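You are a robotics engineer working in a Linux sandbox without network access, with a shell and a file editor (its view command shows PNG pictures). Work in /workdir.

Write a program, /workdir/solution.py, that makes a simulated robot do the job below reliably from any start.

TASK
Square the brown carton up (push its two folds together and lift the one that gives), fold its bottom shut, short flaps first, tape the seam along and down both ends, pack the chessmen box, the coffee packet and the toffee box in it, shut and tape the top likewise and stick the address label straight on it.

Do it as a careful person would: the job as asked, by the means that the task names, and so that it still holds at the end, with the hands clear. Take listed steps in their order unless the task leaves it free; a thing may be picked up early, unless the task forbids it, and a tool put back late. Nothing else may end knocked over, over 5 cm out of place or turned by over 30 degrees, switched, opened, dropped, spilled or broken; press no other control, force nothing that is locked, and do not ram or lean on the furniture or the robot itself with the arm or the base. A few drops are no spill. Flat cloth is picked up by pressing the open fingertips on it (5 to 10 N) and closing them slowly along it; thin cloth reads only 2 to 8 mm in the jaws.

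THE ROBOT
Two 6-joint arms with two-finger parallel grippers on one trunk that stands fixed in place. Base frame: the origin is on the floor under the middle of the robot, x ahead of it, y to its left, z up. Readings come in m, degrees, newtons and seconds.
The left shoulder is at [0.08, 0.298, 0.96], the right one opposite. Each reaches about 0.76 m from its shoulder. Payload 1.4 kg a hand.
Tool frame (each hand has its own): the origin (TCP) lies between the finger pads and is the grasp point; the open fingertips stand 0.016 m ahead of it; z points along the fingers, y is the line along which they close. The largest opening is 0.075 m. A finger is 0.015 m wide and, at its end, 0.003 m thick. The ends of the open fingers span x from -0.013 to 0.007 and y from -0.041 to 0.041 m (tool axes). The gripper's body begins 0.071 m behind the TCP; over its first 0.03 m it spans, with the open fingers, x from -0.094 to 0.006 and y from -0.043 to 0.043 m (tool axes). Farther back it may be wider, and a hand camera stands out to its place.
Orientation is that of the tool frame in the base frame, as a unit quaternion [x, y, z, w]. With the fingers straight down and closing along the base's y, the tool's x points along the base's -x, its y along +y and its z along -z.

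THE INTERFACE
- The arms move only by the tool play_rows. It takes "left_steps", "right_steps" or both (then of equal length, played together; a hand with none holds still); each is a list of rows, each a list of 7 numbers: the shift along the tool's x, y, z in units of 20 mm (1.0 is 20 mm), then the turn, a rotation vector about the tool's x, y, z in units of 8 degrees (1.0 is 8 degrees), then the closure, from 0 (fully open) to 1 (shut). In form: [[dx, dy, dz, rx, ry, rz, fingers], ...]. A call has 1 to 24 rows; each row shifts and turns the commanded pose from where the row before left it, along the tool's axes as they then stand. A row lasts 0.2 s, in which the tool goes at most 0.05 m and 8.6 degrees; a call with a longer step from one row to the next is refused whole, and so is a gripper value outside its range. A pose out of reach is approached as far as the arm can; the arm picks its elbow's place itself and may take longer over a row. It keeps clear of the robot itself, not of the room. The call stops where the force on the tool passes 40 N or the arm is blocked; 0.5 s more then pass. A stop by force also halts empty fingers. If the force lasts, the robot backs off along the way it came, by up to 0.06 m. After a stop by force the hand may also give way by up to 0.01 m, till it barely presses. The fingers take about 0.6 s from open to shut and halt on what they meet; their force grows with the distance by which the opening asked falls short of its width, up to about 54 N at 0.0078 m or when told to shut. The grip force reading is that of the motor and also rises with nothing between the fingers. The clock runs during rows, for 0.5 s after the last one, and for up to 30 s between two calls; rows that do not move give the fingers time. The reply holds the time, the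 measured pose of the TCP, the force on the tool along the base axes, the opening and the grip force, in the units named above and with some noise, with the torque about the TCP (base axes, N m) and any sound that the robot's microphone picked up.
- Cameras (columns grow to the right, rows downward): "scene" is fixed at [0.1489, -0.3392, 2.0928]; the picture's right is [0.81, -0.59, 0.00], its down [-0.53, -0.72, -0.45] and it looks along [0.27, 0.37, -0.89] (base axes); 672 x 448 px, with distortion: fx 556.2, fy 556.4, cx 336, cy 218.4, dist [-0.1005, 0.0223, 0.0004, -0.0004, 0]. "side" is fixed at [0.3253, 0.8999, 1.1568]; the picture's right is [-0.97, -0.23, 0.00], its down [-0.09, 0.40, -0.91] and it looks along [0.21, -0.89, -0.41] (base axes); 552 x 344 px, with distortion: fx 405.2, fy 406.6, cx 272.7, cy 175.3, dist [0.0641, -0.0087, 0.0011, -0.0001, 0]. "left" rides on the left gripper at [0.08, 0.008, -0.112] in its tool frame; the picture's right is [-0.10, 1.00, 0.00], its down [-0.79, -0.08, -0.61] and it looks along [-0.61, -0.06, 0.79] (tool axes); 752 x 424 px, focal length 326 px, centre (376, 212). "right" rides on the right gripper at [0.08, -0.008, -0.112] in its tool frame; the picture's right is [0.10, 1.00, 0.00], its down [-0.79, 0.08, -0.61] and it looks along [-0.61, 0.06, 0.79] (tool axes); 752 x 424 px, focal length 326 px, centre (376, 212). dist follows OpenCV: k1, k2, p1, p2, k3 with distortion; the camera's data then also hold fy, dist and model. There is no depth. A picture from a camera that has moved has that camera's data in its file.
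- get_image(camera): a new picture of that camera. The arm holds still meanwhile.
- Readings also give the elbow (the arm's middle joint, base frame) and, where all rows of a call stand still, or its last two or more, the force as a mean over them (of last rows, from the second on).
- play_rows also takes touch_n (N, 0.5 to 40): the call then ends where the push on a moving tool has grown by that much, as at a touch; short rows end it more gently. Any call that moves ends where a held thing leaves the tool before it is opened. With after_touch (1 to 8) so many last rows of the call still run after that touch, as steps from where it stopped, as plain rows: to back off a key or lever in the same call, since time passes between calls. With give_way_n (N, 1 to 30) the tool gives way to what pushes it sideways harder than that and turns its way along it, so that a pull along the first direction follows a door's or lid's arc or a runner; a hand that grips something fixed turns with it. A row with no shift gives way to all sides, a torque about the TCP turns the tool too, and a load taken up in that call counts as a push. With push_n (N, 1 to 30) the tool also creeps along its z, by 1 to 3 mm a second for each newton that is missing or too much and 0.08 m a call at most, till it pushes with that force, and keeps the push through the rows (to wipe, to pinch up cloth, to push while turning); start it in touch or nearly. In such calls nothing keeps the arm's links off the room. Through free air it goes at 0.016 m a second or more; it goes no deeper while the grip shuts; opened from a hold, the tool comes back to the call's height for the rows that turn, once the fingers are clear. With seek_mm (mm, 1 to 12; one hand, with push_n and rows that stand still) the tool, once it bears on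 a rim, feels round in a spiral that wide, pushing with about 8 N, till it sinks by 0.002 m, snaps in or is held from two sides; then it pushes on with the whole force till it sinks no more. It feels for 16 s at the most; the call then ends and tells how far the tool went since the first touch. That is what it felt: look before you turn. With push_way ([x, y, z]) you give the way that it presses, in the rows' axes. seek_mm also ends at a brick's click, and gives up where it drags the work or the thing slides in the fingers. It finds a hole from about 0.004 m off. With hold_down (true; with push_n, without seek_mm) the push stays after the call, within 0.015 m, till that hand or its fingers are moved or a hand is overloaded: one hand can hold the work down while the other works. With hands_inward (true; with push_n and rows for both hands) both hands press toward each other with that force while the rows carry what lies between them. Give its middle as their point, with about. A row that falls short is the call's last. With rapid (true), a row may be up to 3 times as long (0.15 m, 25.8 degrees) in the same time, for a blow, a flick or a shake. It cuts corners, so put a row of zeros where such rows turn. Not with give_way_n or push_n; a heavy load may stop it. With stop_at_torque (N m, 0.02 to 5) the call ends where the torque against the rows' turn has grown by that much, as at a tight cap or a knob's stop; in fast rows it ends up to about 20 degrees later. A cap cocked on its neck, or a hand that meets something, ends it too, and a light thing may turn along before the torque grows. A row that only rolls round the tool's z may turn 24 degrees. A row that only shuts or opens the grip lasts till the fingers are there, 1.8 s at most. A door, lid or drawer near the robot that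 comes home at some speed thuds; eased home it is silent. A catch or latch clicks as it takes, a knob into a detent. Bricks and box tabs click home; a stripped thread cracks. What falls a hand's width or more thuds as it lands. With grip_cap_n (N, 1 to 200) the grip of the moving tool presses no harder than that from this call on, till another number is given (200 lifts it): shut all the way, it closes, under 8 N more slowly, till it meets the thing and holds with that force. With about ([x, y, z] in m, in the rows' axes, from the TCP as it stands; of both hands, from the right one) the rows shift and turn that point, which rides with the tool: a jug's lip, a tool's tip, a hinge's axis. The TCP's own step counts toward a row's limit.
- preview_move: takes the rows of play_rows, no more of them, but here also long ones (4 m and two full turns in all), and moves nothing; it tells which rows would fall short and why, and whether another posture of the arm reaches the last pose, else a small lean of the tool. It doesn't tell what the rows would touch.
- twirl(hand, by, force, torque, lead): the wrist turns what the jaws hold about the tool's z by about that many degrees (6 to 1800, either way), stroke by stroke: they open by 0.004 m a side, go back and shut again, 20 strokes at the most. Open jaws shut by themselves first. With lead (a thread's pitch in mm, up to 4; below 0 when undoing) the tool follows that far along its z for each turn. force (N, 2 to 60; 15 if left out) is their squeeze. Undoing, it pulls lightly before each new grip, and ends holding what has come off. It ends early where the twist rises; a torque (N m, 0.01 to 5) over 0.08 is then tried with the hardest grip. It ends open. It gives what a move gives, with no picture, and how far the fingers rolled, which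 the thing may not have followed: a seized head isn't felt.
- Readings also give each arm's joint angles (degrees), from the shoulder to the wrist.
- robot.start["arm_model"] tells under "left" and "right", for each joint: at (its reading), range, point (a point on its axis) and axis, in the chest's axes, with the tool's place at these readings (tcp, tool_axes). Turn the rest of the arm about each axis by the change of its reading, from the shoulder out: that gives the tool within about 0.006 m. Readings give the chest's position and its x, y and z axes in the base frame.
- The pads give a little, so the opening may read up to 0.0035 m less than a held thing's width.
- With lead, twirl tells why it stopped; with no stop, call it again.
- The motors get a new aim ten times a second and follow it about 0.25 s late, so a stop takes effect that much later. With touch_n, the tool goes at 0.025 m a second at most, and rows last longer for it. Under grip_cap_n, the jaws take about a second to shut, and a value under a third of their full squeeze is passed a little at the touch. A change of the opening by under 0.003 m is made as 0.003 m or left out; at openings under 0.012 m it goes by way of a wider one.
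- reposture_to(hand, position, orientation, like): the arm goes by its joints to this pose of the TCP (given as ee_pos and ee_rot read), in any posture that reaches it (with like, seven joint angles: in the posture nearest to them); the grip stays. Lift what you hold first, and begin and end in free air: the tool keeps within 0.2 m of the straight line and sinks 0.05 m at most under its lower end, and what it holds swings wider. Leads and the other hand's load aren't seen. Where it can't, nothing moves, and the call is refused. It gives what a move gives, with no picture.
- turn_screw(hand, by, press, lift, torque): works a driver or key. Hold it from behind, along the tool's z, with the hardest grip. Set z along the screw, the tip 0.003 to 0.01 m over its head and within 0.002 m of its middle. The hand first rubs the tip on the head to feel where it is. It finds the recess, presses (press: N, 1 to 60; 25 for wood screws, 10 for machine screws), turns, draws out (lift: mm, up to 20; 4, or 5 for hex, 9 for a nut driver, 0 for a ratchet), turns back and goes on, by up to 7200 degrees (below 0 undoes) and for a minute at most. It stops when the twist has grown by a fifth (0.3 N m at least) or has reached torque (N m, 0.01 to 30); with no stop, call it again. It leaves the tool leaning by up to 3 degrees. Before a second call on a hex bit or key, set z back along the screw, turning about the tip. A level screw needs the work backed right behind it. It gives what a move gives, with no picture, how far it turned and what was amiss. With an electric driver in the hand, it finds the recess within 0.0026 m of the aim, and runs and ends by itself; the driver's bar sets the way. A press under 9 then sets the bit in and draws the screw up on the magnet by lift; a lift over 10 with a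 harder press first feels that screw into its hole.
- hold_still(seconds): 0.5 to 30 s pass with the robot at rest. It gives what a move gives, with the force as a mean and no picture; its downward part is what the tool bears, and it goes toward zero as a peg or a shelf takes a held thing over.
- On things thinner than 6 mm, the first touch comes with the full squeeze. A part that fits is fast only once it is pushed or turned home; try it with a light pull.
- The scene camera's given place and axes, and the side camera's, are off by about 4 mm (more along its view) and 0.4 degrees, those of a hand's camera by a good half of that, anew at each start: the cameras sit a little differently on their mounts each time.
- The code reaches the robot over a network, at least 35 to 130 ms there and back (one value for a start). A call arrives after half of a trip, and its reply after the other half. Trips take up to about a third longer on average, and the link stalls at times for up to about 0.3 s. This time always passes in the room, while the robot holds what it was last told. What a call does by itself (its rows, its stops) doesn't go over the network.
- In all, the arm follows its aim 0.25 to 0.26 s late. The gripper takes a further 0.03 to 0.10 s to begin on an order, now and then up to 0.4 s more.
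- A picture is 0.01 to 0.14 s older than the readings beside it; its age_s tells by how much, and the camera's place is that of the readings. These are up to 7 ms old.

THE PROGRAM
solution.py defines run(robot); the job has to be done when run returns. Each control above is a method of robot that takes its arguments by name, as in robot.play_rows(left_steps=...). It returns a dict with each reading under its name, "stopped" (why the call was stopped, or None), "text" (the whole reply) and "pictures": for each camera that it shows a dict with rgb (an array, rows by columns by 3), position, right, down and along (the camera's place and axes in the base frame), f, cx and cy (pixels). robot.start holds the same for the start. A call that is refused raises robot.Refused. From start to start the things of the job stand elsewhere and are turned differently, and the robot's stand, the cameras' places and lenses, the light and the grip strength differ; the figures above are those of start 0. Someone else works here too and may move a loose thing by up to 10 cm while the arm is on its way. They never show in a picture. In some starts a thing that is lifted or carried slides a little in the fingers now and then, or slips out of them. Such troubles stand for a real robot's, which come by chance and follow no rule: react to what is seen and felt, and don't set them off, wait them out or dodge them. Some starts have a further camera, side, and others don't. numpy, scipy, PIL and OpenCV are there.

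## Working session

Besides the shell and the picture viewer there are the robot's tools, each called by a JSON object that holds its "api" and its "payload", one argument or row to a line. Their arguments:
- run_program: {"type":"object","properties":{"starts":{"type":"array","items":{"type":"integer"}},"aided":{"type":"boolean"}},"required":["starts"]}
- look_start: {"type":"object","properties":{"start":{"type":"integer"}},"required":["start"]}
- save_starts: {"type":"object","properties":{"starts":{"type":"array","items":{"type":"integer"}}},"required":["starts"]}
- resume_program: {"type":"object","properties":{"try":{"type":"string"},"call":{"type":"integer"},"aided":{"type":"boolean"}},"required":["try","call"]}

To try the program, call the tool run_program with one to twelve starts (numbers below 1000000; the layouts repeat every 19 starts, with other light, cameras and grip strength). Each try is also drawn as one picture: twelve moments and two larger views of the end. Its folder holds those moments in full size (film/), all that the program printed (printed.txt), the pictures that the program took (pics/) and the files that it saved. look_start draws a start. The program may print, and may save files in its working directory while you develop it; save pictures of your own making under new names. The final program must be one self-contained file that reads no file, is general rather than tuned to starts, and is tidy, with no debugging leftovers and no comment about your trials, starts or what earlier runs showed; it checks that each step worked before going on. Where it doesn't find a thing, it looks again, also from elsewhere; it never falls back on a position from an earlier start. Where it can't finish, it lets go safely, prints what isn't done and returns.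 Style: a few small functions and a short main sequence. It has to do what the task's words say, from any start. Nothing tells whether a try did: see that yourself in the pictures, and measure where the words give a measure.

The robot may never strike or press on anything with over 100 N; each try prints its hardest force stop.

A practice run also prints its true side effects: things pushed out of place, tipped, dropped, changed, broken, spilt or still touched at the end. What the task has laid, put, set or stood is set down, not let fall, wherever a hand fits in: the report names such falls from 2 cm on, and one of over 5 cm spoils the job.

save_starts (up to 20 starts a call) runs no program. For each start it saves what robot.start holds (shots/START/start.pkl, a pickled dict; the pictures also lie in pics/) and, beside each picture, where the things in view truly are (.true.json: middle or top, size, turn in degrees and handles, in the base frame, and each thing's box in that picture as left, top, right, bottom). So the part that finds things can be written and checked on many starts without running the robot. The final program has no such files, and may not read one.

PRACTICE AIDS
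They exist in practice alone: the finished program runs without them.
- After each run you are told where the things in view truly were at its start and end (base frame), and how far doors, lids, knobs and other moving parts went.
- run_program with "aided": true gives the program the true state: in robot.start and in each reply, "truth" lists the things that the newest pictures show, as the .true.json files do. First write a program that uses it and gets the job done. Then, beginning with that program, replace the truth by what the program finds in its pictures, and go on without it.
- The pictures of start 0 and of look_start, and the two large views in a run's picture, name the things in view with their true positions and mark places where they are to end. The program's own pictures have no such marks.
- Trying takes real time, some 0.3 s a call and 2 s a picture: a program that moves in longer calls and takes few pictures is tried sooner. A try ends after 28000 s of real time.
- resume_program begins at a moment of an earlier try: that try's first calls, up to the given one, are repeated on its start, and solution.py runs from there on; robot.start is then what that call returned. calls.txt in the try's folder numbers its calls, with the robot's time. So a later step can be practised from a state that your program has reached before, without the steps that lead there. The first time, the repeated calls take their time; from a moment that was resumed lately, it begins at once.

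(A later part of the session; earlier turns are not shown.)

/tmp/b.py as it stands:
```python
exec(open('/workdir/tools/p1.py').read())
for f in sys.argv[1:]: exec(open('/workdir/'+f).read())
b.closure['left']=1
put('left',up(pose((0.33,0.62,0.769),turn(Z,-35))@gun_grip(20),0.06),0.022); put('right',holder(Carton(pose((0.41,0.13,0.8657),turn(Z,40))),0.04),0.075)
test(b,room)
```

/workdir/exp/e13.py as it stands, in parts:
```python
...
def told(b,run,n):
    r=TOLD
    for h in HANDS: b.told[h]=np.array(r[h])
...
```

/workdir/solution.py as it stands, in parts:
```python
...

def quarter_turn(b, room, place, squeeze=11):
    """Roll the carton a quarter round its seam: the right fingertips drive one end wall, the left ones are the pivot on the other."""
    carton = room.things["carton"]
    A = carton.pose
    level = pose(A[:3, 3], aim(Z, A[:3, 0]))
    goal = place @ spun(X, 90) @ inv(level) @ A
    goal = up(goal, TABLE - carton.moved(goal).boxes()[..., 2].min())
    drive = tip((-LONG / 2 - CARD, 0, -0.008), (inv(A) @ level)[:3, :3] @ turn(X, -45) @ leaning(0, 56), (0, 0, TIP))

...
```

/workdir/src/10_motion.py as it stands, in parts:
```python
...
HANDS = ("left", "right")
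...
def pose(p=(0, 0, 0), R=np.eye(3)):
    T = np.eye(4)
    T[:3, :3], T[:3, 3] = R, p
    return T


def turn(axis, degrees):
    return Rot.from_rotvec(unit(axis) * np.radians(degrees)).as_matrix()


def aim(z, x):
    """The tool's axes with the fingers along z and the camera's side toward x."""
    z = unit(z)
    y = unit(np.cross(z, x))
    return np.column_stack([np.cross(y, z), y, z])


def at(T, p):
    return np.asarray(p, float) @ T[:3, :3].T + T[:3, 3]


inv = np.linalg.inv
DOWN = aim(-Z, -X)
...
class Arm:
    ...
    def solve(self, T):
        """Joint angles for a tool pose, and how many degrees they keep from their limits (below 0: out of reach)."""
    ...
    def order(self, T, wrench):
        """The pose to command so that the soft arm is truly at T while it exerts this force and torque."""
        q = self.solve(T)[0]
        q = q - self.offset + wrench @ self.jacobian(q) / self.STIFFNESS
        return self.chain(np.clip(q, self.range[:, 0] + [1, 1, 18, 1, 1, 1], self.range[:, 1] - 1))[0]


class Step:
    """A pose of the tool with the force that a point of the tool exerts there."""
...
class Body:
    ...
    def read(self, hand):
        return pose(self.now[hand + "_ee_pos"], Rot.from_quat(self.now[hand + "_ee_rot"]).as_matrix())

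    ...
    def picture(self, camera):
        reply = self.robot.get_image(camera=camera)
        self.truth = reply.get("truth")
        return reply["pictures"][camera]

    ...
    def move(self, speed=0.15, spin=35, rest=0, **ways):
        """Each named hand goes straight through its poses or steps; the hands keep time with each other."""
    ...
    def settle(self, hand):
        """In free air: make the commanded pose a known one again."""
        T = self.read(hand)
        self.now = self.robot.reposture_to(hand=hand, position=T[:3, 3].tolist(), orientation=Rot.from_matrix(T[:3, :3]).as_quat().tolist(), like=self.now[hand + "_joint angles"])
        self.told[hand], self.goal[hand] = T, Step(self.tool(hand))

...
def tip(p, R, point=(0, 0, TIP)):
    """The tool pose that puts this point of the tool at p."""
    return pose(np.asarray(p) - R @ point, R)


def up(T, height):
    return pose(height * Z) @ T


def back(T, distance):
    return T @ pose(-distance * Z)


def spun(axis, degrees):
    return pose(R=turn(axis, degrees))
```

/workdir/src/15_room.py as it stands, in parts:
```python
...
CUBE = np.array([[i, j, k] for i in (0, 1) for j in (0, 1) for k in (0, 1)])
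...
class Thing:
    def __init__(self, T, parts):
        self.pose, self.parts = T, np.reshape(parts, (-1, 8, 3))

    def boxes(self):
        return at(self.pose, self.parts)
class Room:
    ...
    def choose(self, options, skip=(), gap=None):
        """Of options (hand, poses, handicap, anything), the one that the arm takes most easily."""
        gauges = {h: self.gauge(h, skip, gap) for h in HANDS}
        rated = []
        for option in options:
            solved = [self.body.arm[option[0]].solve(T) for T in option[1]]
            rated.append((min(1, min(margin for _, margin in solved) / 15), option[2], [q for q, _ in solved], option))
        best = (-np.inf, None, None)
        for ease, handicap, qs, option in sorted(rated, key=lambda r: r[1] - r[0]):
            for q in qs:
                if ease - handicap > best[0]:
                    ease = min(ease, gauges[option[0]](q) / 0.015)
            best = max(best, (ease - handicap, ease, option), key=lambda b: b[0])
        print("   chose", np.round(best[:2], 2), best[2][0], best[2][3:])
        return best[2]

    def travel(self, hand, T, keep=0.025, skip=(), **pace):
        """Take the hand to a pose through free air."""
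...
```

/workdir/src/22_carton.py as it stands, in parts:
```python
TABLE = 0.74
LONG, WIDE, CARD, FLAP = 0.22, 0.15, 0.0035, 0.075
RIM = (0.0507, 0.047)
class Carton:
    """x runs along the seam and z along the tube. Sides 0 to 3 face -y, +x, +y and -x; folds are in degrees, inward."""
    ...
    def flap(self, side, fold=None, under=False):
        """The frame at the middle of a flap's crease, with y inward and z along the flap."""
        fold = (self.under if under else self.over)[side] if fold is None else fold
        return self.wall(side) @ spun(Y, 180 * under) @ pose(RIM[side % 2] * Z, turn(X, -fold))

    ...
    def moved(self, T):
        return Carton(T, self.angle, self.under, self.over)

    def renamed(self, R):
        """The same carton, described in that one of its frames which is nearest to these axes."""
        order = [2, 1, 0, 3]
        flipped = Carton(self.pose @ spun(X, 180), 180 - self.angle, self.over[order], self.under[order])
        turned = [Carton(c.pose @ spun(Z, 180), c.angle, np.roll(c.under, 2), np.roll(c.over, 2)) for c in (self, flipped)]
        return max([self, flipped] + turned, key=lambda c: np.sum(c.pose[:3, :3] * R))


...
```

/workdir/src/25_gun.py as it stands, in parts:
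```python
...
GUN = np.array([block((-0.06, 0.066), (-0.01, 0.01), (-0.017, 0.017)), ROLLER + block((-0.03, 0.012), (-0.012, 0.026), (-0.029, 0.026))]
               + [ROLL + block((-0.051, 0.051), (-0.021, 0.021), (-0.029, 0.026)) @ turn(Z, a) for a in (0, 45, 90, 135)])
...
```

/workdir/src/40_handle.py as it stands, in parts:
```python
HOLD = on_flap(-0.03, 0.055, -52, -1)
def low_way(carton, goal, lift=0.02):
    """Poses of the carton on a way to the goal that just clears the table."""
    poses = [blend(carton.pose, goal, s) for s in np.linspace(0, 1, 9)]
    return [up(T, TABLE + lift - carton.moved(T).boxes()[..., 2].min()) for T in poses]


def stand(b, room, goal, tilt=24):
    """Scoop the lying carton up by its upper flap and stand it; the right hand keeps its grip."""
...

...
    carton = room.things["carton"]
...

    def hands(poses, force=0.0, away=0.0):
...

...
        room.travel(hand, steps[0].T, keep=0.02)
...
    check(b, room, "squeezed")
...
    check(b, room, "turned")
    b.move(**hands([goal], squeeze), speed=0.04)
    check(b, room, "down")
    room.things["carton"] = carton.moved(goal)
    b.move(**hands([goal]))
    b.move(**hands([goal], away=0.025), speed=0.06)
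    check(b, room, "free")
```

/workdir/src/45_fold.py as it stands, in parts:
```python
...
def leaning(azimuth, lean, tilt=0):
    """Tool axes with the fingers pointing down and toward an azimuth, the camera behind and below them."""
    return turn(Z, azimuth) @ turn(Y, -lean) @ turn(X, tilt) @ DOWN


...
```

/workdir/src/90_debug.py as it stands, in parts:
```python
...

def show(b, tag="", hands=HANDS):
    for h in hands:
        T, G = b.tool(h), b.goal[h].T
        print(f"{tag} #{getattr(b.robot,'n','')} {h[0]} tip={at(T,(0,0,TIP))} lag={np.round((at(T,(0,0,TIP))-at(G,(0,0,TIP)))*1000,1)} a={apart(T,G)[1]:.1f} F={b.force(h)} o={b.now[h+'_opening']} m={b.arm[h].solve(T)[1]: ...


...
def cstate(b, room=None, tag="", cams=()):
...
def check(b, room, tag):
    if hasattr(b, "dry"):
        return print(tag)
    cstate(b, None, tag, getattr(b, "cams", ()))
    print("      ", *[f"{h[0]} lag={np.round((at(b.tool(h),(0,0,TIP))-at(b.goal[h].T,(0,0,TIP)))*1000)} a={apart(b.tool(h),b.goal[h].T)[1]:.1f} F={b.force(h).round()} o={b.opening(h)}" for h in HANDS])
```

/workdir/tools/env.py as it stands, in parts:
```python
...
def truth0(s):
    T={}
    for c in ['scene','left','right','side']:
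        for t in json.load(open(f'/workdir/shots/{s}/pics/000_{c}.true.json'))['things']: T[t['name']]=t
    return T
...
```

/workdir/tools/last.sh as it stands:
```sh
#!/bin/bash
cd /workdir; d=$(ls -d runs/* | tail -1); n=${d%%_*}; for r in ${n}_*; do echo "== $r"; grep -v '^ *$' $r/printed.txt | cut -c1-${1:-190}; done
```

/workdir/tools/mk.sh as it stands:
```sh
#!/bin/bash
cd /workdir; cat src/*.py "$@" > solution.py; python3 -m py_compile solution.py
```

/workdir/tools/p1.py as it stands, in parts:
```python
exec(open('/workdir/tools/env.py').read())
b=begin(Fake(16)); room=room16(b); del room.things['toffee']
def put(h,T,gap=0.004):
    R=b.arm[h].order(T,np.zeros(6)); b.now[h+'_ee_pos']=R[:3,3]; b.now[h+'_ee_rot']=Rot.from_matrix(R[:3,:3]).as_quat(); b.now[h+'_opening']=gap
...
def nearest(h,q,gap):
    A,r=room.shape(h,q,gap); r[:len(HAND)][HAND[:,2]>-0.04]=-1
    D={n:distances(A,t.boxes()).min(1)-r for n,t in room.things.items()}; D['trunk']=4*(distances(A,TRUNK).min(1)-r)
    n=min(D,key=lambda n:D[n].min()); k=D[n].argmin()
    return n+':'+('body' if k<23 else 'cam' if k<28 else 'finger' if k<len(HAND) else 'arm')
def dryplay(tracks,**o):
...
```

```bash
cd /workdir; python3 - <<'E'
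s=open('src/40_handle.py').read()
i=s.index('def quarter_turn')
s=s[:i]+'''def lay(b, room, place, squeeze=10):
    """Take the standing carton between both hands and roll it onto its side: the left one drives, the right one is the pivot."""
    carton = room.things["carton"]
    goal = place @ pose((WIDE / 2 + CARD) * Z, turn(X, 90))
    axle, end = np.array([0, 0.035, -0.008]), (LONG / 2 + CARD + 0.002) * X

    def hands(poses, force=0.0, away=0.0):
        return dict(left=[Step(T @ tip(axle + end + away * X, leaning(-90, 72, -36)), -force * T[:3, 0]) for T in poses],
                    right=[Step(tip(at(T, axle - end - away * X), aim(Z, T[:3, 0]) @ leaning(0, 53)), force * T[:3, 0]) for T in poses])

    b.closure.update(left=1, right=1)
    for hand, steps in hands([carton.pose], away=0.025).items():
        room.travel(hand, steps[0].T, keep=0.02)
    b.move(**hands([carton.pose]), speed=0.04)
    b.move(**hands([carton.pose], squeeze))
    check(b, room, "squeezed")
    del room.things["carton"]
    b.move(**hands(low_way(carton, goal, 0.03), squeeze), speed=0.1, spin=30)
    check(b, room, "turned")
    b.move(**hands([goal], squeeze), speed=0.04)
    check(b, room, "down")
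    room.things["carton"] = carton.moved(goal)
    b.move(**hands([goal]))
    b.move(**hands([goal], away=0.025), speed=0.06)
    check(b, room, "free")
'''
open('src/40_handle.py','w').write(s)
E
cat > exp/e20.py <<'E'
FIRST=102
def test(b,room):
    K=pose((0.33,0.62,0.769),turn(Z,-35)); room.things['gun']=Thing(K,GUN)
    room.things['carton']=Carton(pose((0.407,0.138,0.8657),turn(Z,47)),90,[0]*4,[90]*4)
    if not hasattr(b,'dry'): b.settle('left'); b.settle('right')
    b.cams=('side',)
    lay(b,room,pose((0.44,0.11,TABLE),turn(Z,90)))
    print(room.things['carton'].pose)
    if not hasattr(b,'dry'): cstate(b,room,'',('side','scene'))
    room.things['carton']=room.things['carton'].renamed(aim(-X,-Y))
    room.travel('left',pose((0.33,0.45,0.98),DOWN))
    stand(b,room,pose((0.40,0.13,0.7945),turn(Z,48))); check(b,room,'stood')
E
python3 /tmp/b.py exp/e20.py
```

```text
     left rows 25 margin 8@24 room 40@24 gun:cam other 6@0 [ -18.   52.   78.   79.   17. -110.]
     right rows 17 margin 15@0 room -39@16 trunk:cam other 277@16 [-28.   6.  98.  74.  88. -31.]
     left rows 4 margin 10@0 room 22@3 carton:finger other 227@3 [ -18.   51.   81.   77.   16. -108.]
     right rows 4 margin 40@0 room -22@0 trunk:cam other 227@3 
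     left rows 3 margin 16@0 room 22@0 carton:finger other 227@0 
     right rows 3 margin 44@0 room 20@0 carton:finger other 227@0 
squeezed
     left rows 26 margin -2@25 room 60@0 table:cam other 227@2 [-4. 55. 56. 90. 55. -5.]
     right rows 26 margin 45@25 room 34@0 trunk:cam other 227@2 
turned
     left rows 4 margin -1@0 room 127@3 table:finger other 227@0 [-4. 55. 57. 88. 55. -5.]
     right rows 4 margin 45@0 room 34@3 feeder:cam other 227@0 
down
     left rows 3 margin 3@0 room 22@0 carton:finger other 227@0 [-4. 57. 60. 84. 55. -5.]
     right rows 3 margin 45@0 room 29@0 carton:finger other 227@0 
     left rows 3 margin 0@2 room 30@0 carton:finger other 244@0 [-7. 58. 57. 87. 56. -8.]
     right rows 3 margin 43@2 room 27@2 feeder:cam other 244@0 
free
[[ 0.     -0.      1.      0.44  ]
 [ 1.      0.     -0.      0.11  ]
 [ 0.      1.      0.      0.8185]
 [ 0.      0.      0.      1.    ]]
     left rows 7 margin 1@0 room 75@0 carton:finger other 309@0 [-10.  52.  61.  86.  61. -11.]
     right rows 17 margin 13@16 room 53@8 carton:finger other 310@12 [ 64.   9. 162. -67.  99. -68.]
     right rows 6 margin 16@0 room 25@5 carton:finger other 330@5 
     right rows 2 margin 21@0 room 13@0 carton:finger other 335@0 
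     right rows 7 margin 23@0 room 5@1 carton:finger other 324@4 
     right rows 4 margin 40@0 room 34@0 carton:body other 327@0 
     right rows 17 margin 42@0 room 52@16 carton:cam other 297@7 
     right rows 3 margin 67@2 room 33@2 carton:finger other 334@0 
stood
```

```bash
cd /workdir; cat > /tmp/s.py <<'E'
exec(open('/workdir/tools/p1.py').read())
end=(LONG/2+CARD+0.002)*X
m=lambda h,T: round(b.arm[h].solve(T)[1])
print('start')
for tilt in (-25,-36,-45):
  for ay in (0.035,0):
    for lean in (60,70,80):
        print(tilt,ay,lean,[min(m('left',pose((x,y,0.8657),turn(Z,47))@tip(np.array([0,ay,-0.008])+end+a*X,leaning(-90,lean,tilt))) for a in (0,0.025)) for x,y in ((0.38,0.08),(0.38,0.17),(0.41,0.13),(0.45,0.08),(0.45,0.17))],
          'end',[[min(m('left',pose((x,y,0.8185+z),turn(Z,psi)@turn(X,90))@tip(np.array([0,ay,-0.008])+end+a*X,leaning(-90,lean,tilt))) for a,z in ((0,0.02),(0.025,0))) for x,y in ((0.42,0.05),(0.42,0.15),(0.46,0.05),(0.46,0.15))] for psi in (80,95,110)])
E
python3 /tmp/s.py
```

```text
start
-25 0.035 60 [30, 28, 29, 31, 28] end [[-30, -33, -76, -78], [-4, -11, -25, -30], [17, 7, 9, -1]]
-25 0.035 70 [22, 19, 20, 23, 19] end [[-13, -18, -40, -43], [10, 3, 0, -7], [28, 18, 22, 13]]
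-25 0.035 80 [15, 10, 11, 16, 10] end [[6, 1, -12, -20], [24, 16, 17, 9], [38, 29, 34, 25]]
-25 0 60 [32, 28, 30, 32, 29] end [[-26, -30, -70, -73], [2, -5, -15, -26], [23, 13, 15, 5]]
-25 0 70 [25, 20, 21, 25, 20] end [[-5, -10, -31, -36], [17, 9, 7, -1], [34, 25, 28, 19]]
-25 0 80 [18, 10, 13, 19, 11] end [[13, 8, -1, -7], [30, 23, 23, 16], [46, 36, 41, 32]]
-36 0.035 60 [25, 6, 17, 25, -4] end [[-30, -35, -69, -81], [2, -9, -11, -31], [26, 11, 20, 5]]
-36 0.035 70 [17, -1, 14, 17, -10] end [[-11, -28, -35, -49], [15, 3, 7, -6], [37, 22, 32, 17]]
-36 0.035 80 [9, -26, -8, 9, -30] end [[7, -4, -10, -23], [28, 16, 22, 9], [48, 33, 44, 30]]
-36 0 60 [25, 12, 23, 25, -1] end [[-27, -32, -65, -77], [8, -4, -4, -23], [32, 17, 26, 11]]
-36 0 70 [18, 7, 17, 18, -3] end [[-4, -17, -30, -44], [22, 9, 13, 0], [44, 28, 38, 24]]
-36 0 80 [10, -15, 10, 10, -22] end [[13, 2, -1, -18], [35, 22, 28, 16], [54, 40, 51, 37]]
-45 0.035 60 [10, -17, -12, -6, -36] end [[-31, -38, -63, -82], [6, -9, -4, -26], [34, 14, 29, 9]]
-45 0.035 70 [4, -24, -19, -9, -44] end [[-11, -32, -33, -54], [19, 2, 11, -7], [43, 24, 41, 21]]
-45 0.035 80 [-19, -36, -35, -28, -57] end [[5, -11, -14, -26], [31, 14, 25, 8], [46, 35, 46, 33]]
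-45 0 60 [14, -16, -11, -10, -44] end [[-28, -34, -61, -80], [11, -4, 1, -20], [40, 19, 34, 14]]
-45 0 70 [12, -23, -17, -5, -43] end [[-6, -28, -30, -51], [24, 8, 16, -1], [43, 30, 43, 26]]
-45 0 80 [-6, -38, -35, -23, -53] end [[10, -5, -6, -23], [37, 19, 31, 13], [46, 42, 46, 39]]
```

```bash
cd /workdir; sed -i 's/leaning(-90, 72, -36)/leaning(-90, 70, -26)/; s/aim(Z, T\[:3, 0\]) @ leaning(0, 53))/aim(Z, T[:3, 0]) @ turn(X, -45) @ leaning(0, 53))/' src/40_handle.py; sed -i 's/turn(Z,90)))/turn(Z,103)))/' exp/e20.py; python3 /tmp/b.py exp/e20.py
```

```text
     left rows 24 margin 4@3 room 37@23 carton:finger other -3@0 [ 44.   3.  81.  84. 101.  33.]
     right rows 18 margin 14@0 room -65@17 trunk:cam other 242@16 [-27.   7.  98.  74.  90. -32.]
     left rows 4 margin 19@0 room 12@3 carton:finger other 225@3 
     right rows 4 margin 34@0 room -48@0 trunk:cam other 225@3 
     left rows 3 margin 20@0 room 12@0 carton:finger other 225@0 
     right rows 3 margin 35@0 room 3@0 trunk:cam other 225@0 
squeezed
     left rows 26 margin 10@25 room 68@0 table:cam other 207@1 [-3. 42. 75. 77. 61. 11.]
     right rows 26 margin 35@0 room 5@0 trunk:cam other 207@1 
turned
     left rows 4 margin 12@0 room 130@3 table:finger other 227@2 [-3. 43. 76. 76. 61. 11.]
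     right rows 4 margin 42@0 room 49@3 feeder:cam other 227@2 
down
     left rows 3 margin 16@0 room 12@0 carton:finger other 227@0 
     right rows 3 margin 42@0 room 13@0 carton:finger other 227@0 
     left rows 3 margin 14@2 room 20@0 carton:finger other 244@0 [-6. 44. 80. 73. 62.  7.]
     right rows 3 margin 39@2 room 18@0 carton:finger other 244@0 
free
[[-0.225  -0.      0.9744  0.44  ]
 [ 0.9744 -0.      0.225   0.11  ]
 [ 0.      1.      0.      0.8185]
 [ 0.      0.      0.      1.    ]]
     left rows 7 margin 9@6 room 66@0 carton:finger other 307@0 [-26.  17.  85.  78.  90. -26.]
     right rows 9 margin 10@8 room 37@0 carton:finger other 380@6 [ 45.   6. 166. -66.  68. -77.]
     right rows 6 margin 12@0 room 25@5 carton:finger other 365@5 [ 46.   9. 163. -67.  69. -76.]
     right rows 2 margin 20@0 room 13@0 carton:finger other 373@0 
     right rows 7 margin 21@0 room 5@1 carton:finger other 344@6 
     right rows 4 margin 42@0 room 34@0 carton:body other 347@0 
     right rows 25 margin 42@0 room 35@24 carton:cam other 311@12 
     right rows 3 margin 67@2 room 24@2 carton:cam other 334@0 
stood
```

```bash
cd /workdir; sed -i 's/turn(X, -45) @ leaning(0, 53))/turn(X, 25) @ leaning(0, 53))/' src/40_handle.py; python3 /tmp/b.py exp/e20.py | grep right | head -8; tools/mk.sh exp/e20.py
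```

```text
     right rows 17 margin 15@0 room -23@16 trunk:cam other 277@15 
     right rows 4 margin 35@0 room -6@0 trunk:cam other 227@3 
     right rows 3 margin 40@0 room 14@0 carton:finger other 227@0 
     right rows 26 margin -23@25 room 48@0 trunk:cam other 227@2 [ 22.  76.  14. 103.  34. -76.]
     right rows 4 margin -21@0 room 51@3 feeder:cam other 229@3 [ 22.  77.  14. 103.  34. -76.]
     right rows 3 margin -16@0 room 23@0 carton:finger other 229@0 [ 22.  79.  14. 100.  34. -76.]
     right rows 3 margin -17@2 room 29@0 carton:finger other 245@0 [ 19.  80.  14. 104.  35. -80.]
     right rows 20 margin -10@0 room 43@0 carton:finger other 361@15 [ 19.  73.  23.  98.  41. -78.]
```

{"api": "resume_program", "payload": {
  "try": "051_start16",
  "call": 102,
  "aided": true
}}

```text
start 16: the program ran to its end; ended at 286 s after 28 calls; force stops 0; side effects: parcel front top is still touched; picture: runs/055_start16/film.png
truly, at the start (base frame, m): brown carton middle [0.425, 0.19, 0.742], turned -90.0 degrees; chessmen box middle [0.528, -0.234, 0.761], turned 90.0 degrees; brown carton inside top [0.38, 0.19, 0.818], turned -90.0 degrees; coffee packet middle [0.655, -0.317, 0.76], turned -19.0 degrees; toffee box middle [0.601, 0.009, 0.757], turned 64.0 degrees; address label middle [0.355, -0.255, 0.815], turned -90.0 degrees; brown carton front bottom flap middle [0.336, 0.19, 0.742], turned to 0.0 degrees (shut 90.0, open 0.0); brown carton back bottom flap middle [0.336, 0.04, 0.751], turned to 0.0 degrees (shut 90.0, open 0.0); brown carton left bottom flap middle [0.34, 0.225, 0.748], turned to 0.0 degrees (shut 90.0, open 0.0); brown carton right bottom flap middle [0.34, 0.005, 0.744], turned to -0.0 degrees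 (shut 90.0, open 0.0); brown carton back wall middle [0.425, 0.04, 0.751], turned to 178.0 degrees (shut 90.0, open 0.0); brown carton left wall middle [0.425, 0.225, 0.748], turned to 2.0 degrees (shut 90.0, open 0.0); brown carton right wall middle [0.425, 0.005, 0.744], turned to 2.0 degrees (shut 90.0, open 0.0); brown carton front top flap middle [0.514, 0.19, 0.742], turned to 0.0 degrees (shut 90.0, open 0.0); brown carton back top flap middle [0.514, 0.04, 0.751], turned to 0.0 degrees (shut 90.0, open 0.0); brown carton left top flap middle [0.51, 0.225, 0.748], turned to 0.0 degrees (shut 90.0, open 0.0)
truly, at the end (base frame, m): brown carton middle [0.454, 0.076, 0.795], turned -131.0 degrees; chessmen box middle [0.528, -0.234, 0.761], turned 90.0 degrees; brown carton inside top [0.396, 0.126, 0.75], turned -131.0 degrees; coffee packet middle [0.655, -0.317, 0.76], turned -19.0 degrees; toffee box middle [0.601, 0.009, 0.757], turned 64.0 degrees; address label middle [0.355, -0.255, 0.815], turned -90.0 degrees; brown carton front top flap middle [0.455, 0.078, 0.884], turned to 0.4 degrees (shut 90.0, open 0.0); brown carton right top flap middle [0.323, 0.044, 0.882], turned to 0.0 degrees (shut 90.0, open 0.0); brown carton right wall middle [0.322, 0.043, 0.797], turned to 89.7 degrees (shut 90.0, open 0.0); brown carton back top flap middle [0.34, 0.178, 0.883], turned to 1.3 degrees (shut 90.0, open 0.0); brown carton left top flap middle [0.471, 0.211, 0.877], turned to 1.2 degrees (shut 90.0, open 0.0); brown carton front bottom flap middle [0.425, 0.101, 0.744], turned to 90.3 degrees (shut 90.0, open 0.0); brown carton right bottom flap middle [0.347, 0.071, 0.749], turned to 89.9 degrees (shut 90.0, open 0.0); brown carton back wall middle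 [0.338, 0.177, 0.794], turned to 90.3 degrees (shut 90.0, open 0.0); brown carton back bottom flap middle [0.366, 0.151, 0.744], turned to 90.3 degrees (shut 90.0, open 0.0); brown carton left wall middle [0.47, 0.211, 0.792], turned to 89.7 degrees (shut 90.0, open 0.0)
truly, parts that move: brown carton front bottom flap turns from 90 (shut) to 0 (open) degrees: 0 at the start, 0 to 90.3 on the way, 90.3 at the end; brown carton back bottom flap turns from 90 (shut) to 0 (open) degrees: 0 at the start, 0 to 90.3 on the way, 90.3 at the end; brown carton left bottom flap turns from 90 (shut) to 0 (open) degrees: 0 at the start, 0 to 91.4 on the way, 90 at the end; brown carton right bottom flap turns from 90 (shut) to 0 (open) degrees: -0 at the start, -0 to 90 on the way, 89.9 at the end; brown carton back wall turns from 90 (shut) to 0 (open) degrees: 178 at the start, 90.3 to 178 on the way, 90.3 at the end; brown carton left wall turns from 90 (shut) to 0 (open) degrees: 2 at the start, 2 to 89.7 on the way, 89.7 at the end; brown carton right wall turns from 90 (shut) to 0 (open) degrees: 2 at the start, 2 to 89.7 on the way, 89.7 at the end; brown carton front top flap turns from 90 (shut) to 0 (open) degrees: 0 at the start, -1.7 to 1.7 on the way, 0.4 at the end
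```

```bash
cd /workdir; tools/last.sh 170
```

```text
== runs/055_start16
squeezed #110 c=[0.408 0.138 0.866] yaw=47 z=[-0.  0.  1.] a=90 un=[2. 1. 1. 0.] ov=[90. 91. 90. 90.]
       l lag=[-3. -3. -1.] a=0.7 F=[5. 6. 1.] o=0.0 r lag=[3. 1. 2.] a=0.7 F=[-6. -7. -4.] o=0.0
turned #113 c=[0.443 0.12  0.835] yaw=-70 z=[ 0.94  0.34 -0.  ] a=90 un=[1. 0. 1. 1.] ov=[90. 90. 90. 90.]
       l lag=[-3. -3.  3.] a=0.6 F=[-8. 10.  1.] o=0.0 r lag=[ 26.  14. -39.] a=11.4 F=[ -2. -10.  -1.] o=0.0
down #115 c=[0.444 0.114 0.82 ] yaw=-71 z=[ 0.94  0.33 -0.  ] a=90 un=[1. 0. 1. 1.] ov=[90. 90. 90. 90.]
       l lag=[-5. -3.  4.] a=1.2 F=[-2.  9.  3.] o=0.0 r lag=[ 16.  10. -36.] a=7.5 F=[ 9. -8. -3.] o=0.0
free #118 c=[0.445 0.115 0.819] yaw=-71 z=[0.95 0.32 0.  ] a=90 un=[1. 0. 1. 1.] ov=[90. 90. 90. 90.]
       l lag=[-0. -1. -1.] a=0.2 F=[4. 0. 0.] o=0.0 r lag=[ 28.  10. -41.] a=10.7 F=[-1.  0. -1.] o=0.0
[[-0.225  -0.      0.9744  0.44  ]
 [ 0.9744 -0.      0.225   0.11  ]
 [ 0.      1.      0.      0.8185]
 [ 0.      0.      0.      1.    ]]
 #120 c=[0.445 0.115 0.819] yaw=-71 z=[ 0.95  0.32 -0.  ] a=90 un=[1. 0. 1. 1.] ov=[90. 90. 90. 90.]
stood #130 c=[0.396 0.127 0.795] yaw=49 z=[0.01 0.02 1.  ] a=90 un=[90. 90. 90. 90.] ov=[0. 1. 1. 0.]
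       l lag=[-1. -0. -1.] a=0.4 F=[1. 0. 0.] o=0.0 r lag=[ 1. -1.  0.] a=0.4 F=[ 0.  1. -2.] o=0.0025
```

```bash
cd /workdir; sed -i 's/turn(X, 25) @ leaning(0, 53))/turn(X, 40 * T[2, 2] - 15) @ leaning(0, 53))/' src/40_handle.py; python3 /tmp/b.py exp/e20.py | grep right | head -7
cat > /tmp/s.py <<'E'
exec(open('/workdir/tools/p1.py').read())
a=b.arm['right']; print(a.upper,a.fore,a.link,a.centre,a.base,a.range.T)
def rmax(z,R,m=5):
    ok=[r for r in np.arange(0.15,0.9,0.01) if a.solve(tip((0.06+r,-0.3,z),R))[1]>m]
    return (round(min(ok)*100),round(max(ok)*100)) if ok else None
for name,f in (('lean',lambda l:leaning(0,l)),('tilt',lambda l:turn(Y,-l)@turn(Z,90)@DOWN)):
    for l in (-10,0,10,20,30,40,50):
        print(name,l,[rmax(z,f(l)) for z in (0.76,0.80,0.85,0.9,0.96)])
for s in range(19):
    T=truth0(s); out=[]
    for n in ('chessmen box','coffee packet','toffee box'):
        if n not in T: out.append('?'); continue
        c=np.array(T[n]['centre']); o=''
        for y in (-0.3,0.3):
            d=c[:2]-(0.06,y); r=np.linalg.norm(d)
            if y<0 or r<0.72: o+=f" {'RL'[y>0]}{r*100:.0f}/{(T[n]['yaw']-np.degrees(np.arctan2(d[1],d[0]))+90)%180-90:.0f}"
        out.append(f"({c[0]:.2f},{c[1]:.2f}){o}".ljust(32))
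    print(s,*out,np.round(T['address label']['centre'][:2],2) if 'address label' in T else '')
E
python3 /tmp/s.py
```

```text
     right rows 17 margin 15@0 room -23@16 trunk:cam other 277@15 
     right rows 4 margin 35@0 room -6@0 trunk:cam other 227@3 
     right rows 3 margin 40@0 room 14@0 carton:finger other 227@0 
     right rows 26 margin 41@0 room 48@0 trunk:cam other 227@24 
     right rows 4 margin 42@0 room 55@3 feeder:cam other 227@3 
     right rows 3 margin 42@0 room 26@0 carton:finger other 227@0 
     right rows 3 margin 41@2 room 33@0 carton:finger other 244@0 
0.26398289717328294 0.2522666446441145 0.07406661142644168 [-0.0441 -0.     -0.1663] [ 0.0601 -0.3     0.9599] [[-148.  -88.    2.  -88.    2. -118.]
 [ 173.  118.  175.   88.  178.  118.]]
lean -10 [(15, 44), (15, 43), (15, 40), (15, 36), (15, 24)]
lean 0 [(15, 48), (15, 47), (15, 46), (15, 43), (15, 36)]
lean 10 [(15, 52), (15, 52), (15, 50), (15, 49), (15, 45)]
lean 20 [(16, 57), (15, 56), (15, 55), (15, 53), (15, 50)]
lean 30 [(21, 61), (18, 61), (15, 60), (15, 58), (15, 55)]
lean 40 [(26, 66), (24, 65), (15, 64), (15, 63), (15, 60)]
lean 50 [(30, 69), (29, 69), (25, 69), (16, 67), (15, 65)]
tilt -10 [(15, 48), (15, 46), (15, 44), (15, 39), (21, 24)]
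tilt 0 [(15, 52), (15, 51), (15, 50), (15, 47), (15, 40)]
tilt 10 [(15, 57), (15, 56), (15, 55), (15, 53), (15, 49)]
tilt 20 [(20, 61), (17, 60), (15, 59), (15, 58), (15, 55)]
tilt 30 [(25, 65), (23, 65), (15, 64), (15, 62), (15, 60)]
tilt 40 [(29, 69), (28, 69), (24, 68), (15, 67), (15, 65)]
tilt 50 [(32, 72), (32, 72), (31, 72), (15, 71), (15, 69)]
0 (0.65,-0.04) R64/-42 L68/12      (0.64,-0.20) R59/-31             (0.68,0.19) R79/-30 L63/18       [ 0.44 -0.09]
1 (0.38,-0.14) R36/-14 L54/67      (0.61,-0.16) R56/-69 L71/-15     (0.55,0.03) R59/82 L56/-35       [ 0.37 -0.31]
2 (0.55,-0.16) R50/36 L67/-84      (0.62,-0.37) R57/2               (0.60,0.11) R68/47 L57/-77       [ 0.31 -0.16]
3 (0.48,-0.12) R46/-27 L59/41      (0.54,-0.25) R48/-35             (0.28,-0.11) R29/-29 L46/74      [ 0.36 -0.28]
4 (0.47,-0.14) R44/-21 L60/47      (0.45,-0.26) R39/83 L68/-36      (0.55,-0.04) R56/70 L60/-48      [ 0.26 -0.2 ]
5 (0.56,-0.13) R53/-41 L66/18      (0.32,-0.34) R26/12 L69/71       (0.53,-0.00) R56/-8 L56/57       [ 0.31 -0.09]
6 (0.52,-0.07) R51/61 L59/-54      (0.56,-0.25) R50/-38             (0.61,0.24) R77/25 L55/75        [ 0.36 -0.16]
7 (0.51,-0.30) R45/-9              (0.60,-0.12) R57/-45 L69/11      (0.47,-0.14) R44/-36 L60/33      [ 0.26 -0.2 ]
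8 (0.69,-0.23) R63/56              (0.54,-0.29) R48/2               (0.67,0.06) R71/63 L66/-65       [ 0.44 -0.13]
9 (0.55,-0.14) R52/84 L66/-36      (0.46,-0.29) R40/-83 L72/-26     (0.57,0.02) R61/42 L59/-78       [ 0.3  -0.26]
10 (0.61,0.17) R73/42 L56/-84       (0.34,-0.22) R29/-30 L60/47      (0.61,-0.03) R61/-71 L64/-13     [ 0.45 -0.04]
11 (0.78,-0.11) R74/89              (0.63,-0.20) R58/81              (0.75,0.07) R78/-37              [ 0.46 -0.16]
12 (0.58,-0.15) R55/65 L69/-59      (0.71,-0.19) R65/70              (0.71,-0.08) R68/-28             [ 0.4  -0.16]
13 (0.44,-0.00) R48/-45 L48/32      (0.57,-0.12) R54/5 L66/64        (0.45,-0.17) R41/49 L61/-63      [ 0.26 -0.09]
14 (0.47,-0.15) R43/71 L61/-41      (0.48,-0.32) R42/41              (0.51,0.02) R55/-39 L53/29       [ 0.23 -0.18]
15 (0.57,-0.09) R55/-3 L64/57       (0.73,-0.14) R69/-49             (0.62,0.15) R72/3 L58/57         [ 0.43 -0.26]
16 (0.53,-0.23) R47/82 L71/-41      (0.66,-0.32) R60/-17             (0.60,0.01) R62/34 L61/-88       [ 0.36 -0.26]
17 (0.57,-0.09) R55/88 L64/-33      (0.54,-0.29) R48/42              (0.62,0.23) R77/-72 L56/-21      [ 0.37 -0.08]
18 (0.67,0.14) R75/-47 L63/3        (0.69,-0.08) R67/64              (0.59,-0.15) R55/36 L70/-88      [ 0.39 -0.14]
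```

```bash
cd /workdir; cat > src/55_goods.py <<'E'


GOODS = {"chessmen box": (0.125, 0.055, 0.042), "coffee packet": (0.105, 0.056, 0.04), "toffee box": (0.09, 0.05, 0.034)}


def brick(T, size):
    return Thing(T, (CUBE - 0.5) * size)


def brick_grip(good, azimuth, lean, along=0.0):
    """The tool's pose in a good's frame, with the jaws across its width."""
    return spun(Z, azimuth) @ pose((along, 0, good.size[2] / 2 - 0.006 - 0.00015 * max(lean, 0)), leaning(0, lean))


def pick(b, room, hand, name, grip):
    good = room.things[name]
    b.closure[hand] = 0
    room.travel(hand, up(good.pose @ grip, 0.05), keep=0.02)
    b.move(**{hand: good.pose @ grip}, speed=0.07)
    b.grip(hand, 1, 6, grip_cap_n=16)
    show(b, "picked", [hand])
    del room.things[name]
    room.held[hand] = np.c_[at(inv(grip), np.outer((-1, 0, 1), (good.size[0] / 2 - 0.02) * X)), [0.034] * 3]
    b.load[hand] = (2, inv(grip)[:3, 3])
    b.move(**{hand: up(good.pose @ grip, 0.025)}, speed=0.08, rest=3)
    show(b, "lifted", [hand])
    return good


def let_go(b, room, hand, gap):
    room.held[hand], b.load[hand] = np.zeros((0, 4)), (0, Z)
    b.grip(hand, 1 - gap / 0.075, 3)


def shift(b, room, name, places):
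    """Put a good on one of these places, given as poses on the table in the order of preference."""
    good = room.things[name]
    grips = [(h, brick_grip(good, azimuth, lean, -end * (good.size[0] / 2 - 0.025)), 0.3 * end + abs(lean) / 400)
             for h, azimuth, lean, end in product(HANDS, (0, 180), range(0, 51, 10), (0, 1))]
    grips = [g for g in grips if b.arm[g[0]].solve(good.pose @ g[1])[1] > 3]
    places = [up(P, good.size[2] / 2) @ spun(Z, a) for P in places for a in (0, 180)]
    hand, _, _, grip, place = room.choose([(h, [up(T @ A, z) for T in (good.pose, P) for z in (0, 0.05)], cost + 0.3 * k / len(places), A, P)
                                           for h, A, cost in grips for k, P in enumerate(places)], skip=(name,), gap=0.075)
    pick(b, room, hand, name, grip)
    room.travel(hand, up(place @ grip, 0.025), keep=0.015, speed=0.15)
    b.move(**{hand: place @ grip}, speed=0.05)
    let_go(b, room, hand, 0.075)
    room.things[name] = brick(place, good.size)
    b.move(**{hand: up(place @ grip, 0.05)}, speed=0.1)
    return hand


def stow(b, room, name, across, floor):
    """The left hand sets a good down in the open carton."""
    carton, good = room.things["carton"], room.things[name]
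    azimuth = 180 * (good.pose[:3, 0] @ carton.pose[:3, 0] < 0)
    grip = brick_grip(good, azimuth, -10, 0.012)
    pick(b, room, "left", name, grip)

    def lowered(y, z):
        return carton.pose @ pose((-0.017, y, z + good.size[2] / 2 + 0.08 * abs(y) - RIM[1] + CARD), turn(X, 170 * y) @ turn(Z, azimuth)) @ grip

    room.travel("left", lowered(0, 0.19), keep=0.02, speed=0.15)
    b.move(left=[lowered(0, 0.075), lowered(across, 0.055)], speed=0.08)
    check(b, room, "in")
    b.move(left=lowered(across, floor), speed=0.05)
    check(b, room, "down")
    let_go(b, room, "left", good.size[1] + 0.007)
    b.move(left=[lowered(across, floor + 0.03), lowered(0, floor + 0.05), lowered(0, 0.18)], speed=0.08)
    check(b, room, "out")
E
python3 - <<'E'
s=open('/workdir/src/15_room.py').read()
s=s.replace("""        self.pose, self.parts = T, np.reshape(parts, (-1, 8, 3))
""","""        self.pose, self.parts = T, np.reshape(parts, (-1, 8, 3))
        self.size = np.ptp(self.parts[0], axis=0)
""").replace("""best[2][0], best[2][3:])""","""best[2][0])""")
open('/workdir/src/15_room.py','w').write(s)
E
cat > exp/e21.py <<'E'
FIRST=130
def gshow(b,room,name,upd=True):
    if hasattr(b,'dry'): return
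    for c in ('scene','side','left'):
        b.picture(c)
        for t in b.truth:
            if t['name']==name:
                print('   ',name,t['centre'],t['yaw'],t.get('tilt'))
                if upd: room.things[name]=brick(pose(t['centre'],turn(Z,t['yaw'])),GOODS[name])
                return
def test(b,room):
    K=pose((0.33,0.62,0.769),turn(Z,-35)); room.things['gun']=Thing(K,GUN)
    for n in GOODS: room.things[n]=room.things.pop(n.split()[0].replace('men',''))
    c=room.things['carton']=Carton(pose((0.40,0.13,0.7945),turn(Z,48)),90,[90]*4,[0]*4)
    if hasattr(b,'dry'): put('right',c.flap(0,0)@HOLD); b.goal['right']=Step(c.flap(0,0)@HOLD); b.closure['right']=1
    else: b.settle('left'); b.goal['right']=Step(c.flap(0,0)@HOLD); b.told['right']=b.arm['right'].order(b.goal['right'].T,np.zeros(6))
    c=room.things['carton']=c.moved(pose((0.38,0.26,0.7945),turn(Z,48)))
    b.move(right=c.flap(0,0)@HOLD,speed=0.08); check(b,room,'slid')
    b.grip('right',0.5,2); b.move(right=back(c.flap(0,0)@HOLD,0.06))
    REST=dict(right=pose((0.3,-0.3,0.97),leaning(0,10)),left=pose((0.3,0.45,0.98),leaning(20,10)))
    room.travel('right',REST['right'])
    for name,across,floor in zip(GOODS,(0.036,-0.036,0),(0,0,0.042)):
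        h=shift(b,room,name,[pose((0.47,0.09,TABLE),turn(Z,48))]); room.travel(h,REST[h]); gshow(b,room,name)
        if not hasattr(b,'dry'): cstate(b,room,'',('scene','side'))
        b.cams=('side',)
        stow(b,room,name,across,floor); room.travel('left',REST['left']); gshow(b,room,name,False)
E
sed -i 's/^def show(b, tag="", hands=HANDS):/def show(b, tag="", hands=HANDS):\n    if hasattr(b, "dry"):\n        return print(tag)/' src/90_debug.py
python3 /tmp/b.py exp/e21.py | cut -c1-100 | awk '!/margin/ || $5+0<10 || $7+0<12'
```

```text
Traceback (most recent call last):
  File "/tmp/b.py", line 5, in <module>
    test(b,room)
    ~~~~^^^^^^^^
  File "<string>", line 13, in test
KeyError: 'toffee'
```

```bash
cd /workdir; sed -i "s/; del room.things\['toffee'\]//" tools/p1.py; cat > tools/dry.sh <<'E'
#!/bin/bash
cd /workdir; python3 tools/dry.py "$@" 2>&1 | cut -c1-120 | awk '!/margin/ || $5+0<10 || $7+0<10 || $10+0<25'
E
cp /tmp/b.py tools/dry.py; chmod +x tools/dry.sh; tools/dry.sh exp/e21.py
```

```text
slid
   chose [0.92 1.  ] right
     right rows 4 margin 31@0 room 25@3 chessmen box:finger other 688@0 
     right rows 6 margin 33@0 room 20@0 chessmen box:finger other 690@0 
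picked
     right rows 5 margin 33@0 room -0@0 table:arm other 689@1 
lifted
     right rows 3 margin 52@0 room -13@2 table:arm other 406@0 
     right rows 3 margin 46@2 room 40@0 chessmen box:finger other 388@2 
     left rows 16 margin 8@13 room 39@12 carton:finger other 275@12 [18. 57. 48. 79. 81. 65.]
     left rows 4 margin 19@0 room 26@3 chessmen box:finger other 288@0 
     left rows 6 margin 25@0 room 21@0 chessmen box:finger other 301@0 
picked
     left rows 5 margin 21@1 room -1@0 table:arm other 292@1 
lifted
     left rows 18 margin 3@14 room 34@0 table:arm other 300@0 [-1. 11. 78. 84. 84. 32.]
     left rows 11 margin 7@0 room 2@10 carton:body other 425@4 [-2. 23. 84. 81. 83. 46.]
in
     left rows 6 margin 30@0 room -22@5 carton:arm other 443@0 
down
     left rows 3 margin 39@0 room -22@0 carton:arm other 450@0 
     left rows 14 margin 6@13 room -7@0 carton:arm other 425@8 [-2. 23. 83. 82. 83. 46.]
out
     left rows 6 margin 8@0 room 76@0 carton:finger other 468@0 [-7. 19. 86. 79. 84. 36.]
   chose [0.71 0.81] right
     right rows 4 margin 56@0 room 20@3 coffee packet:finger other 587@0 
     right rows 6 margin 58@0 room 14@0 coffee packet:finger other 593@0 
picked
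     right rows 5 margin 57@1 room -2@0 table:arm other 589@1 
lifted
     right rows 3 margin 65@2 room -14@2 table:arm other 322@0 
     right rows 3 margin 67@0 room 35@0 coffee packet:finger other 301@2 
     left rows 4 margin 19@0 room 27@3 coffee packet:finger other 289@0 
     left rows 6 margin 25@0 room 22@0 coffee packet:finger other 301@0 
picked
     left rows 5 margin 21@1 room -2@0 table:arm other 292@1 
lifted
     left rows 23 margin 4@22 room 25@0 table:arm other 206@5 [-2. 23. 81. 83. 83. 46.]
     left rows 11 margin 7@0 room 2@10 carton:body other 416@10 [-2. 23. 84. 80. 83. 46.]
in
     left rows 6 margin 38@0 room -15@5 carton:arm other 417@0 
down
     left rows 3 margin 46@0 room -15@0 carton:arm other 426@0 
     left rows 14 margin 6@13 room -7@0 carton:finger other 420@1 [-2. 23. 83. 81. 83. 46.]
out
     left rows 6 margin 9@0 room 74@0 carton:finger other 468@0 [-7. 19. 86. 79. 84. 36.]
   chose [0.31 0.41] right
     right rows 13 margin 7@12 room 67@12 toffee box:finger other 428@12 [ 26.  72.  34.  40.  66. -31.]
     right rows 4 margin 9@0 room 22@3 toffee box:finger other 431@0 [ 26.  73.  36.  38.  66. -31.]
     right rows 6 margin 12@0 room 14@0 toffee box:finger other 455@0 [ 26.  75.  39.  32.  66. -31.]
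picked
     right rows 5 margin 10@1 room -4@0 table:arm other 448@1 [ 26.  73.  37.  36.  66. -31.]
lifted
     right rows 10 margin 5@1 room 8@9 table:arm other 312@7 [ 26.  72.  31.  44.  66. -31.]
     right rows 3 margin 65@2 room -17@2 table:arm other 323@0 
     right rows 3 margin 67@0 room 36@0 toffee box:finger other 302@2 
     left rows 4 margin 20@0 room 30@3 toffee box:finger other 290@0 
     left rows 6 margin 26@0 room 24@0 toffee box:finger other 304@0 
picked
     left rows 5 margin 22@1 room -5@0 table:arm other 294@1 
lifted
     left rows 26 margin 5@22 room 19@0 table:arm other 86@7 [-1. 10. 81. 82. 84. 32.]
     left rows 10 margin 9@0 room 5@9 carton:body other 425@4 [-2. 23. 85. 79. 83. 46.]
in
     left rows 2 margin 35@0 room 5@1 carton:body other 431@0 
down
     left rows 3 margin 36@0 room 5@0 carton:body other 432@0 
     left rows 10 margin 8@9 room 5@0 carton:body other 425@5 [-2. 23. 84. 80. 83. 46.]
out
```

```bash
cd /workdir; python3 - <<'E'
s=open('src/55_goods.py').read()
s=s.replace("np.c_[at(inv(grip), np.outer((-1, 0, 1), (good.size[0] / 2 - 0.02) * X)), [0.034] * 3]","np.c_[at(inv(grip), list(product((-1, 0, 1), (-1, 1), (-1, 1))) * (good.size / 2 - 0.012)), [0.013] * 12]")
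open('src/55_goods.py','w').write(s)
E
sed -i 's/\$10+0<25/$11+0<25/; s/\$7+0<10/$7+0<8/' tools/dry.sh; sed -i "s/return n+':'/return n.split()[0]+' '/" tools/p1.py; tools/mk.sh exp/e21.py
```

```text
(no output)
```

{"api": "resume_program", "payload": {
  "try": "055_start16",
  "call": 130,
  "aided": true
}}

```text
start 16: the program ran to its end; ended at 435 s after 83 calls; force stops 0; side effects: none; picture: runs/056_start16/film.png
truly, at the start (base frame, m): brown carton middle [0.425, 0.19, 0.742], turned -90.0 degrees; chessmen box middle [0.528, -0.234, 0.761], turned 90.0 degrees; brown carton inside top [0.38, 0.19, 0.818], turned -90.0 degrees; coffee packet middle [0.655, -0.317, 0.76], turned -19.0 degrees; toffee box middle [0.601, 0.009, 0.757], turned 64.0 degrees; address label middle [0.355, -0.255, 0.815], turned -90.0 degrees; brown carton front bottom flap middle [0.336, 0.19, 0.742], turned to 0.0 degrees (shut 90.0, open 0.0); brown carton back bottom flap middle [0.336, 0.04, 0.751], turned to 0.0 degrees (shut 90.0, open 0.0); brown carton left bottom flap middle [0.34, 0.225, 0.748], turned to 0.0 degrees (shut 90.0, open 0.0); brown carton right bottom flap middle [0.34, 0.005, 0.744], turned to -0.0 degrees (shut 90.0, open 0.0); brown carton back wall middle [0.425, 0.04, 0.751], turned to 178.0 degrees (shut 90.0, open 0.0); brown carton left wall middle [0.425, 0.225, 0.748], turned to 2.0 degrees (shut 90.0, open 0.0); brown carton right wall middle [0.425, 0.005, 0.744], turned to 2.0 degrees (shut 90.0, open 0.0); brown carton front top flap middle [0.514, 0.19, 0.742], turned to 0.0 degrees (shut 90.0, open 0.0); brown carton back top flap middle [0.514, 0.04, 0.751], turned to 0.0 degrees (shut 90.0, open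 0.0); brown carton left top flap middle [0.51, 0.225, 0.748], turned to 0.0 degrees (shut 90.0, open 0.0)
truly, at the end (base frame, m): brown carton middle [0.438, 0.207, 0.792], turned -133.0 degrees; chessmen box middle [0.343, 0.277, 0.768], turned 54.0 degrees; coffee packet middle [0.391, 0.227, 0.767], turned 50.0 degrees; toffee box middle [0.373, 0.244, 0.806], turned 48.0 degrees; address label middle [0.355, -0.255, 0.815], turned -90.0 degrees; brown carton back top flap middle [0.325, 0.31, 0.881], turned to 0.0 degrees (shut 90.0, open 0.0); brown carton left top flap middle [0.457, 0.342, 0.877], turned to -1.0 degrees (shut 90.0, open 0.0); label feeder middle [0.381, -0.255, 0.777], turned -90.0 degrees; brown carton back wall middle [0.325, 0.31, 0.792], turned to 90.3 degrees (shut 90.0, open 0.0); brown carton left wall middle [0.457, 0.341, 0.792], turned to 89.7 degrees (shut 90.0, open 0.0); red tape gun middle [0.416, 0.581, 0.769], turned -35.0 degrees; brown carton right top flap middle [0.306, 0.176, 0.877], turned to -0.0 degrees (shut 90.0, open 0.0); brown carton back bottom flap middle [0.353, 0.284, 0.742], turned to 90.2 degrees (shut 90.0, open 0.0); brown carton front top flap middle [0.439, 0.206, 0.881], turned to -1.5 degrees (shut 90.0, open 0.0); brown carton left bottom flap middle [0.431, 0.313, 0.746], turned to 89.9 degrees (shut 90.0, open 0.0); brown carton right wall middle [0.306, 0.176, 0.792], turned to 89.7 degrees (shut 90.0, open 0.0)
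truly, parts that move: brown carton front bottom flap turns from 90 (shut) to 0 (open) degrees: 0 at the start, 0 to 90.3 on the way, 90.2 at the end; brown carton back bottom flap turns from 90 (shut) to 0 (open) degrees: 0 at the start, 0 to 90.3 on the way, 90.2 at the end; brown carton left bottom flap turns from 90 (shut) to 0 (open) degrees: 0 at the start, 0 to 91.4 on the way, 89.9 at the end; brown carton right bottom flap turns from 90 (shut) to 0 (open) degrees: -0 at the start, -0 to 90 on the way, 89.9 at the end; brown carton back wall turns from 90 (shut) to 0 (open) degrees: 178 at the start, 90.3 to 178 on the way, 90.3 at the end; brown carton left wall turns from 90 (shut) to 0 (open) degrees: 2 at the start, 2 to 89.7 on the way, 89.7 at the end; brown carton right wall turns from 90 (shut) to 0 (open) degrees: 2 at the start, 2 to 89.7 on the way, 89.7 at the end; brown carton front top flap turns from 90 (shut) to 0 (open) degrees: 0 at the start, -1.7 to 1.7 on the way, -1.5 at the end
```

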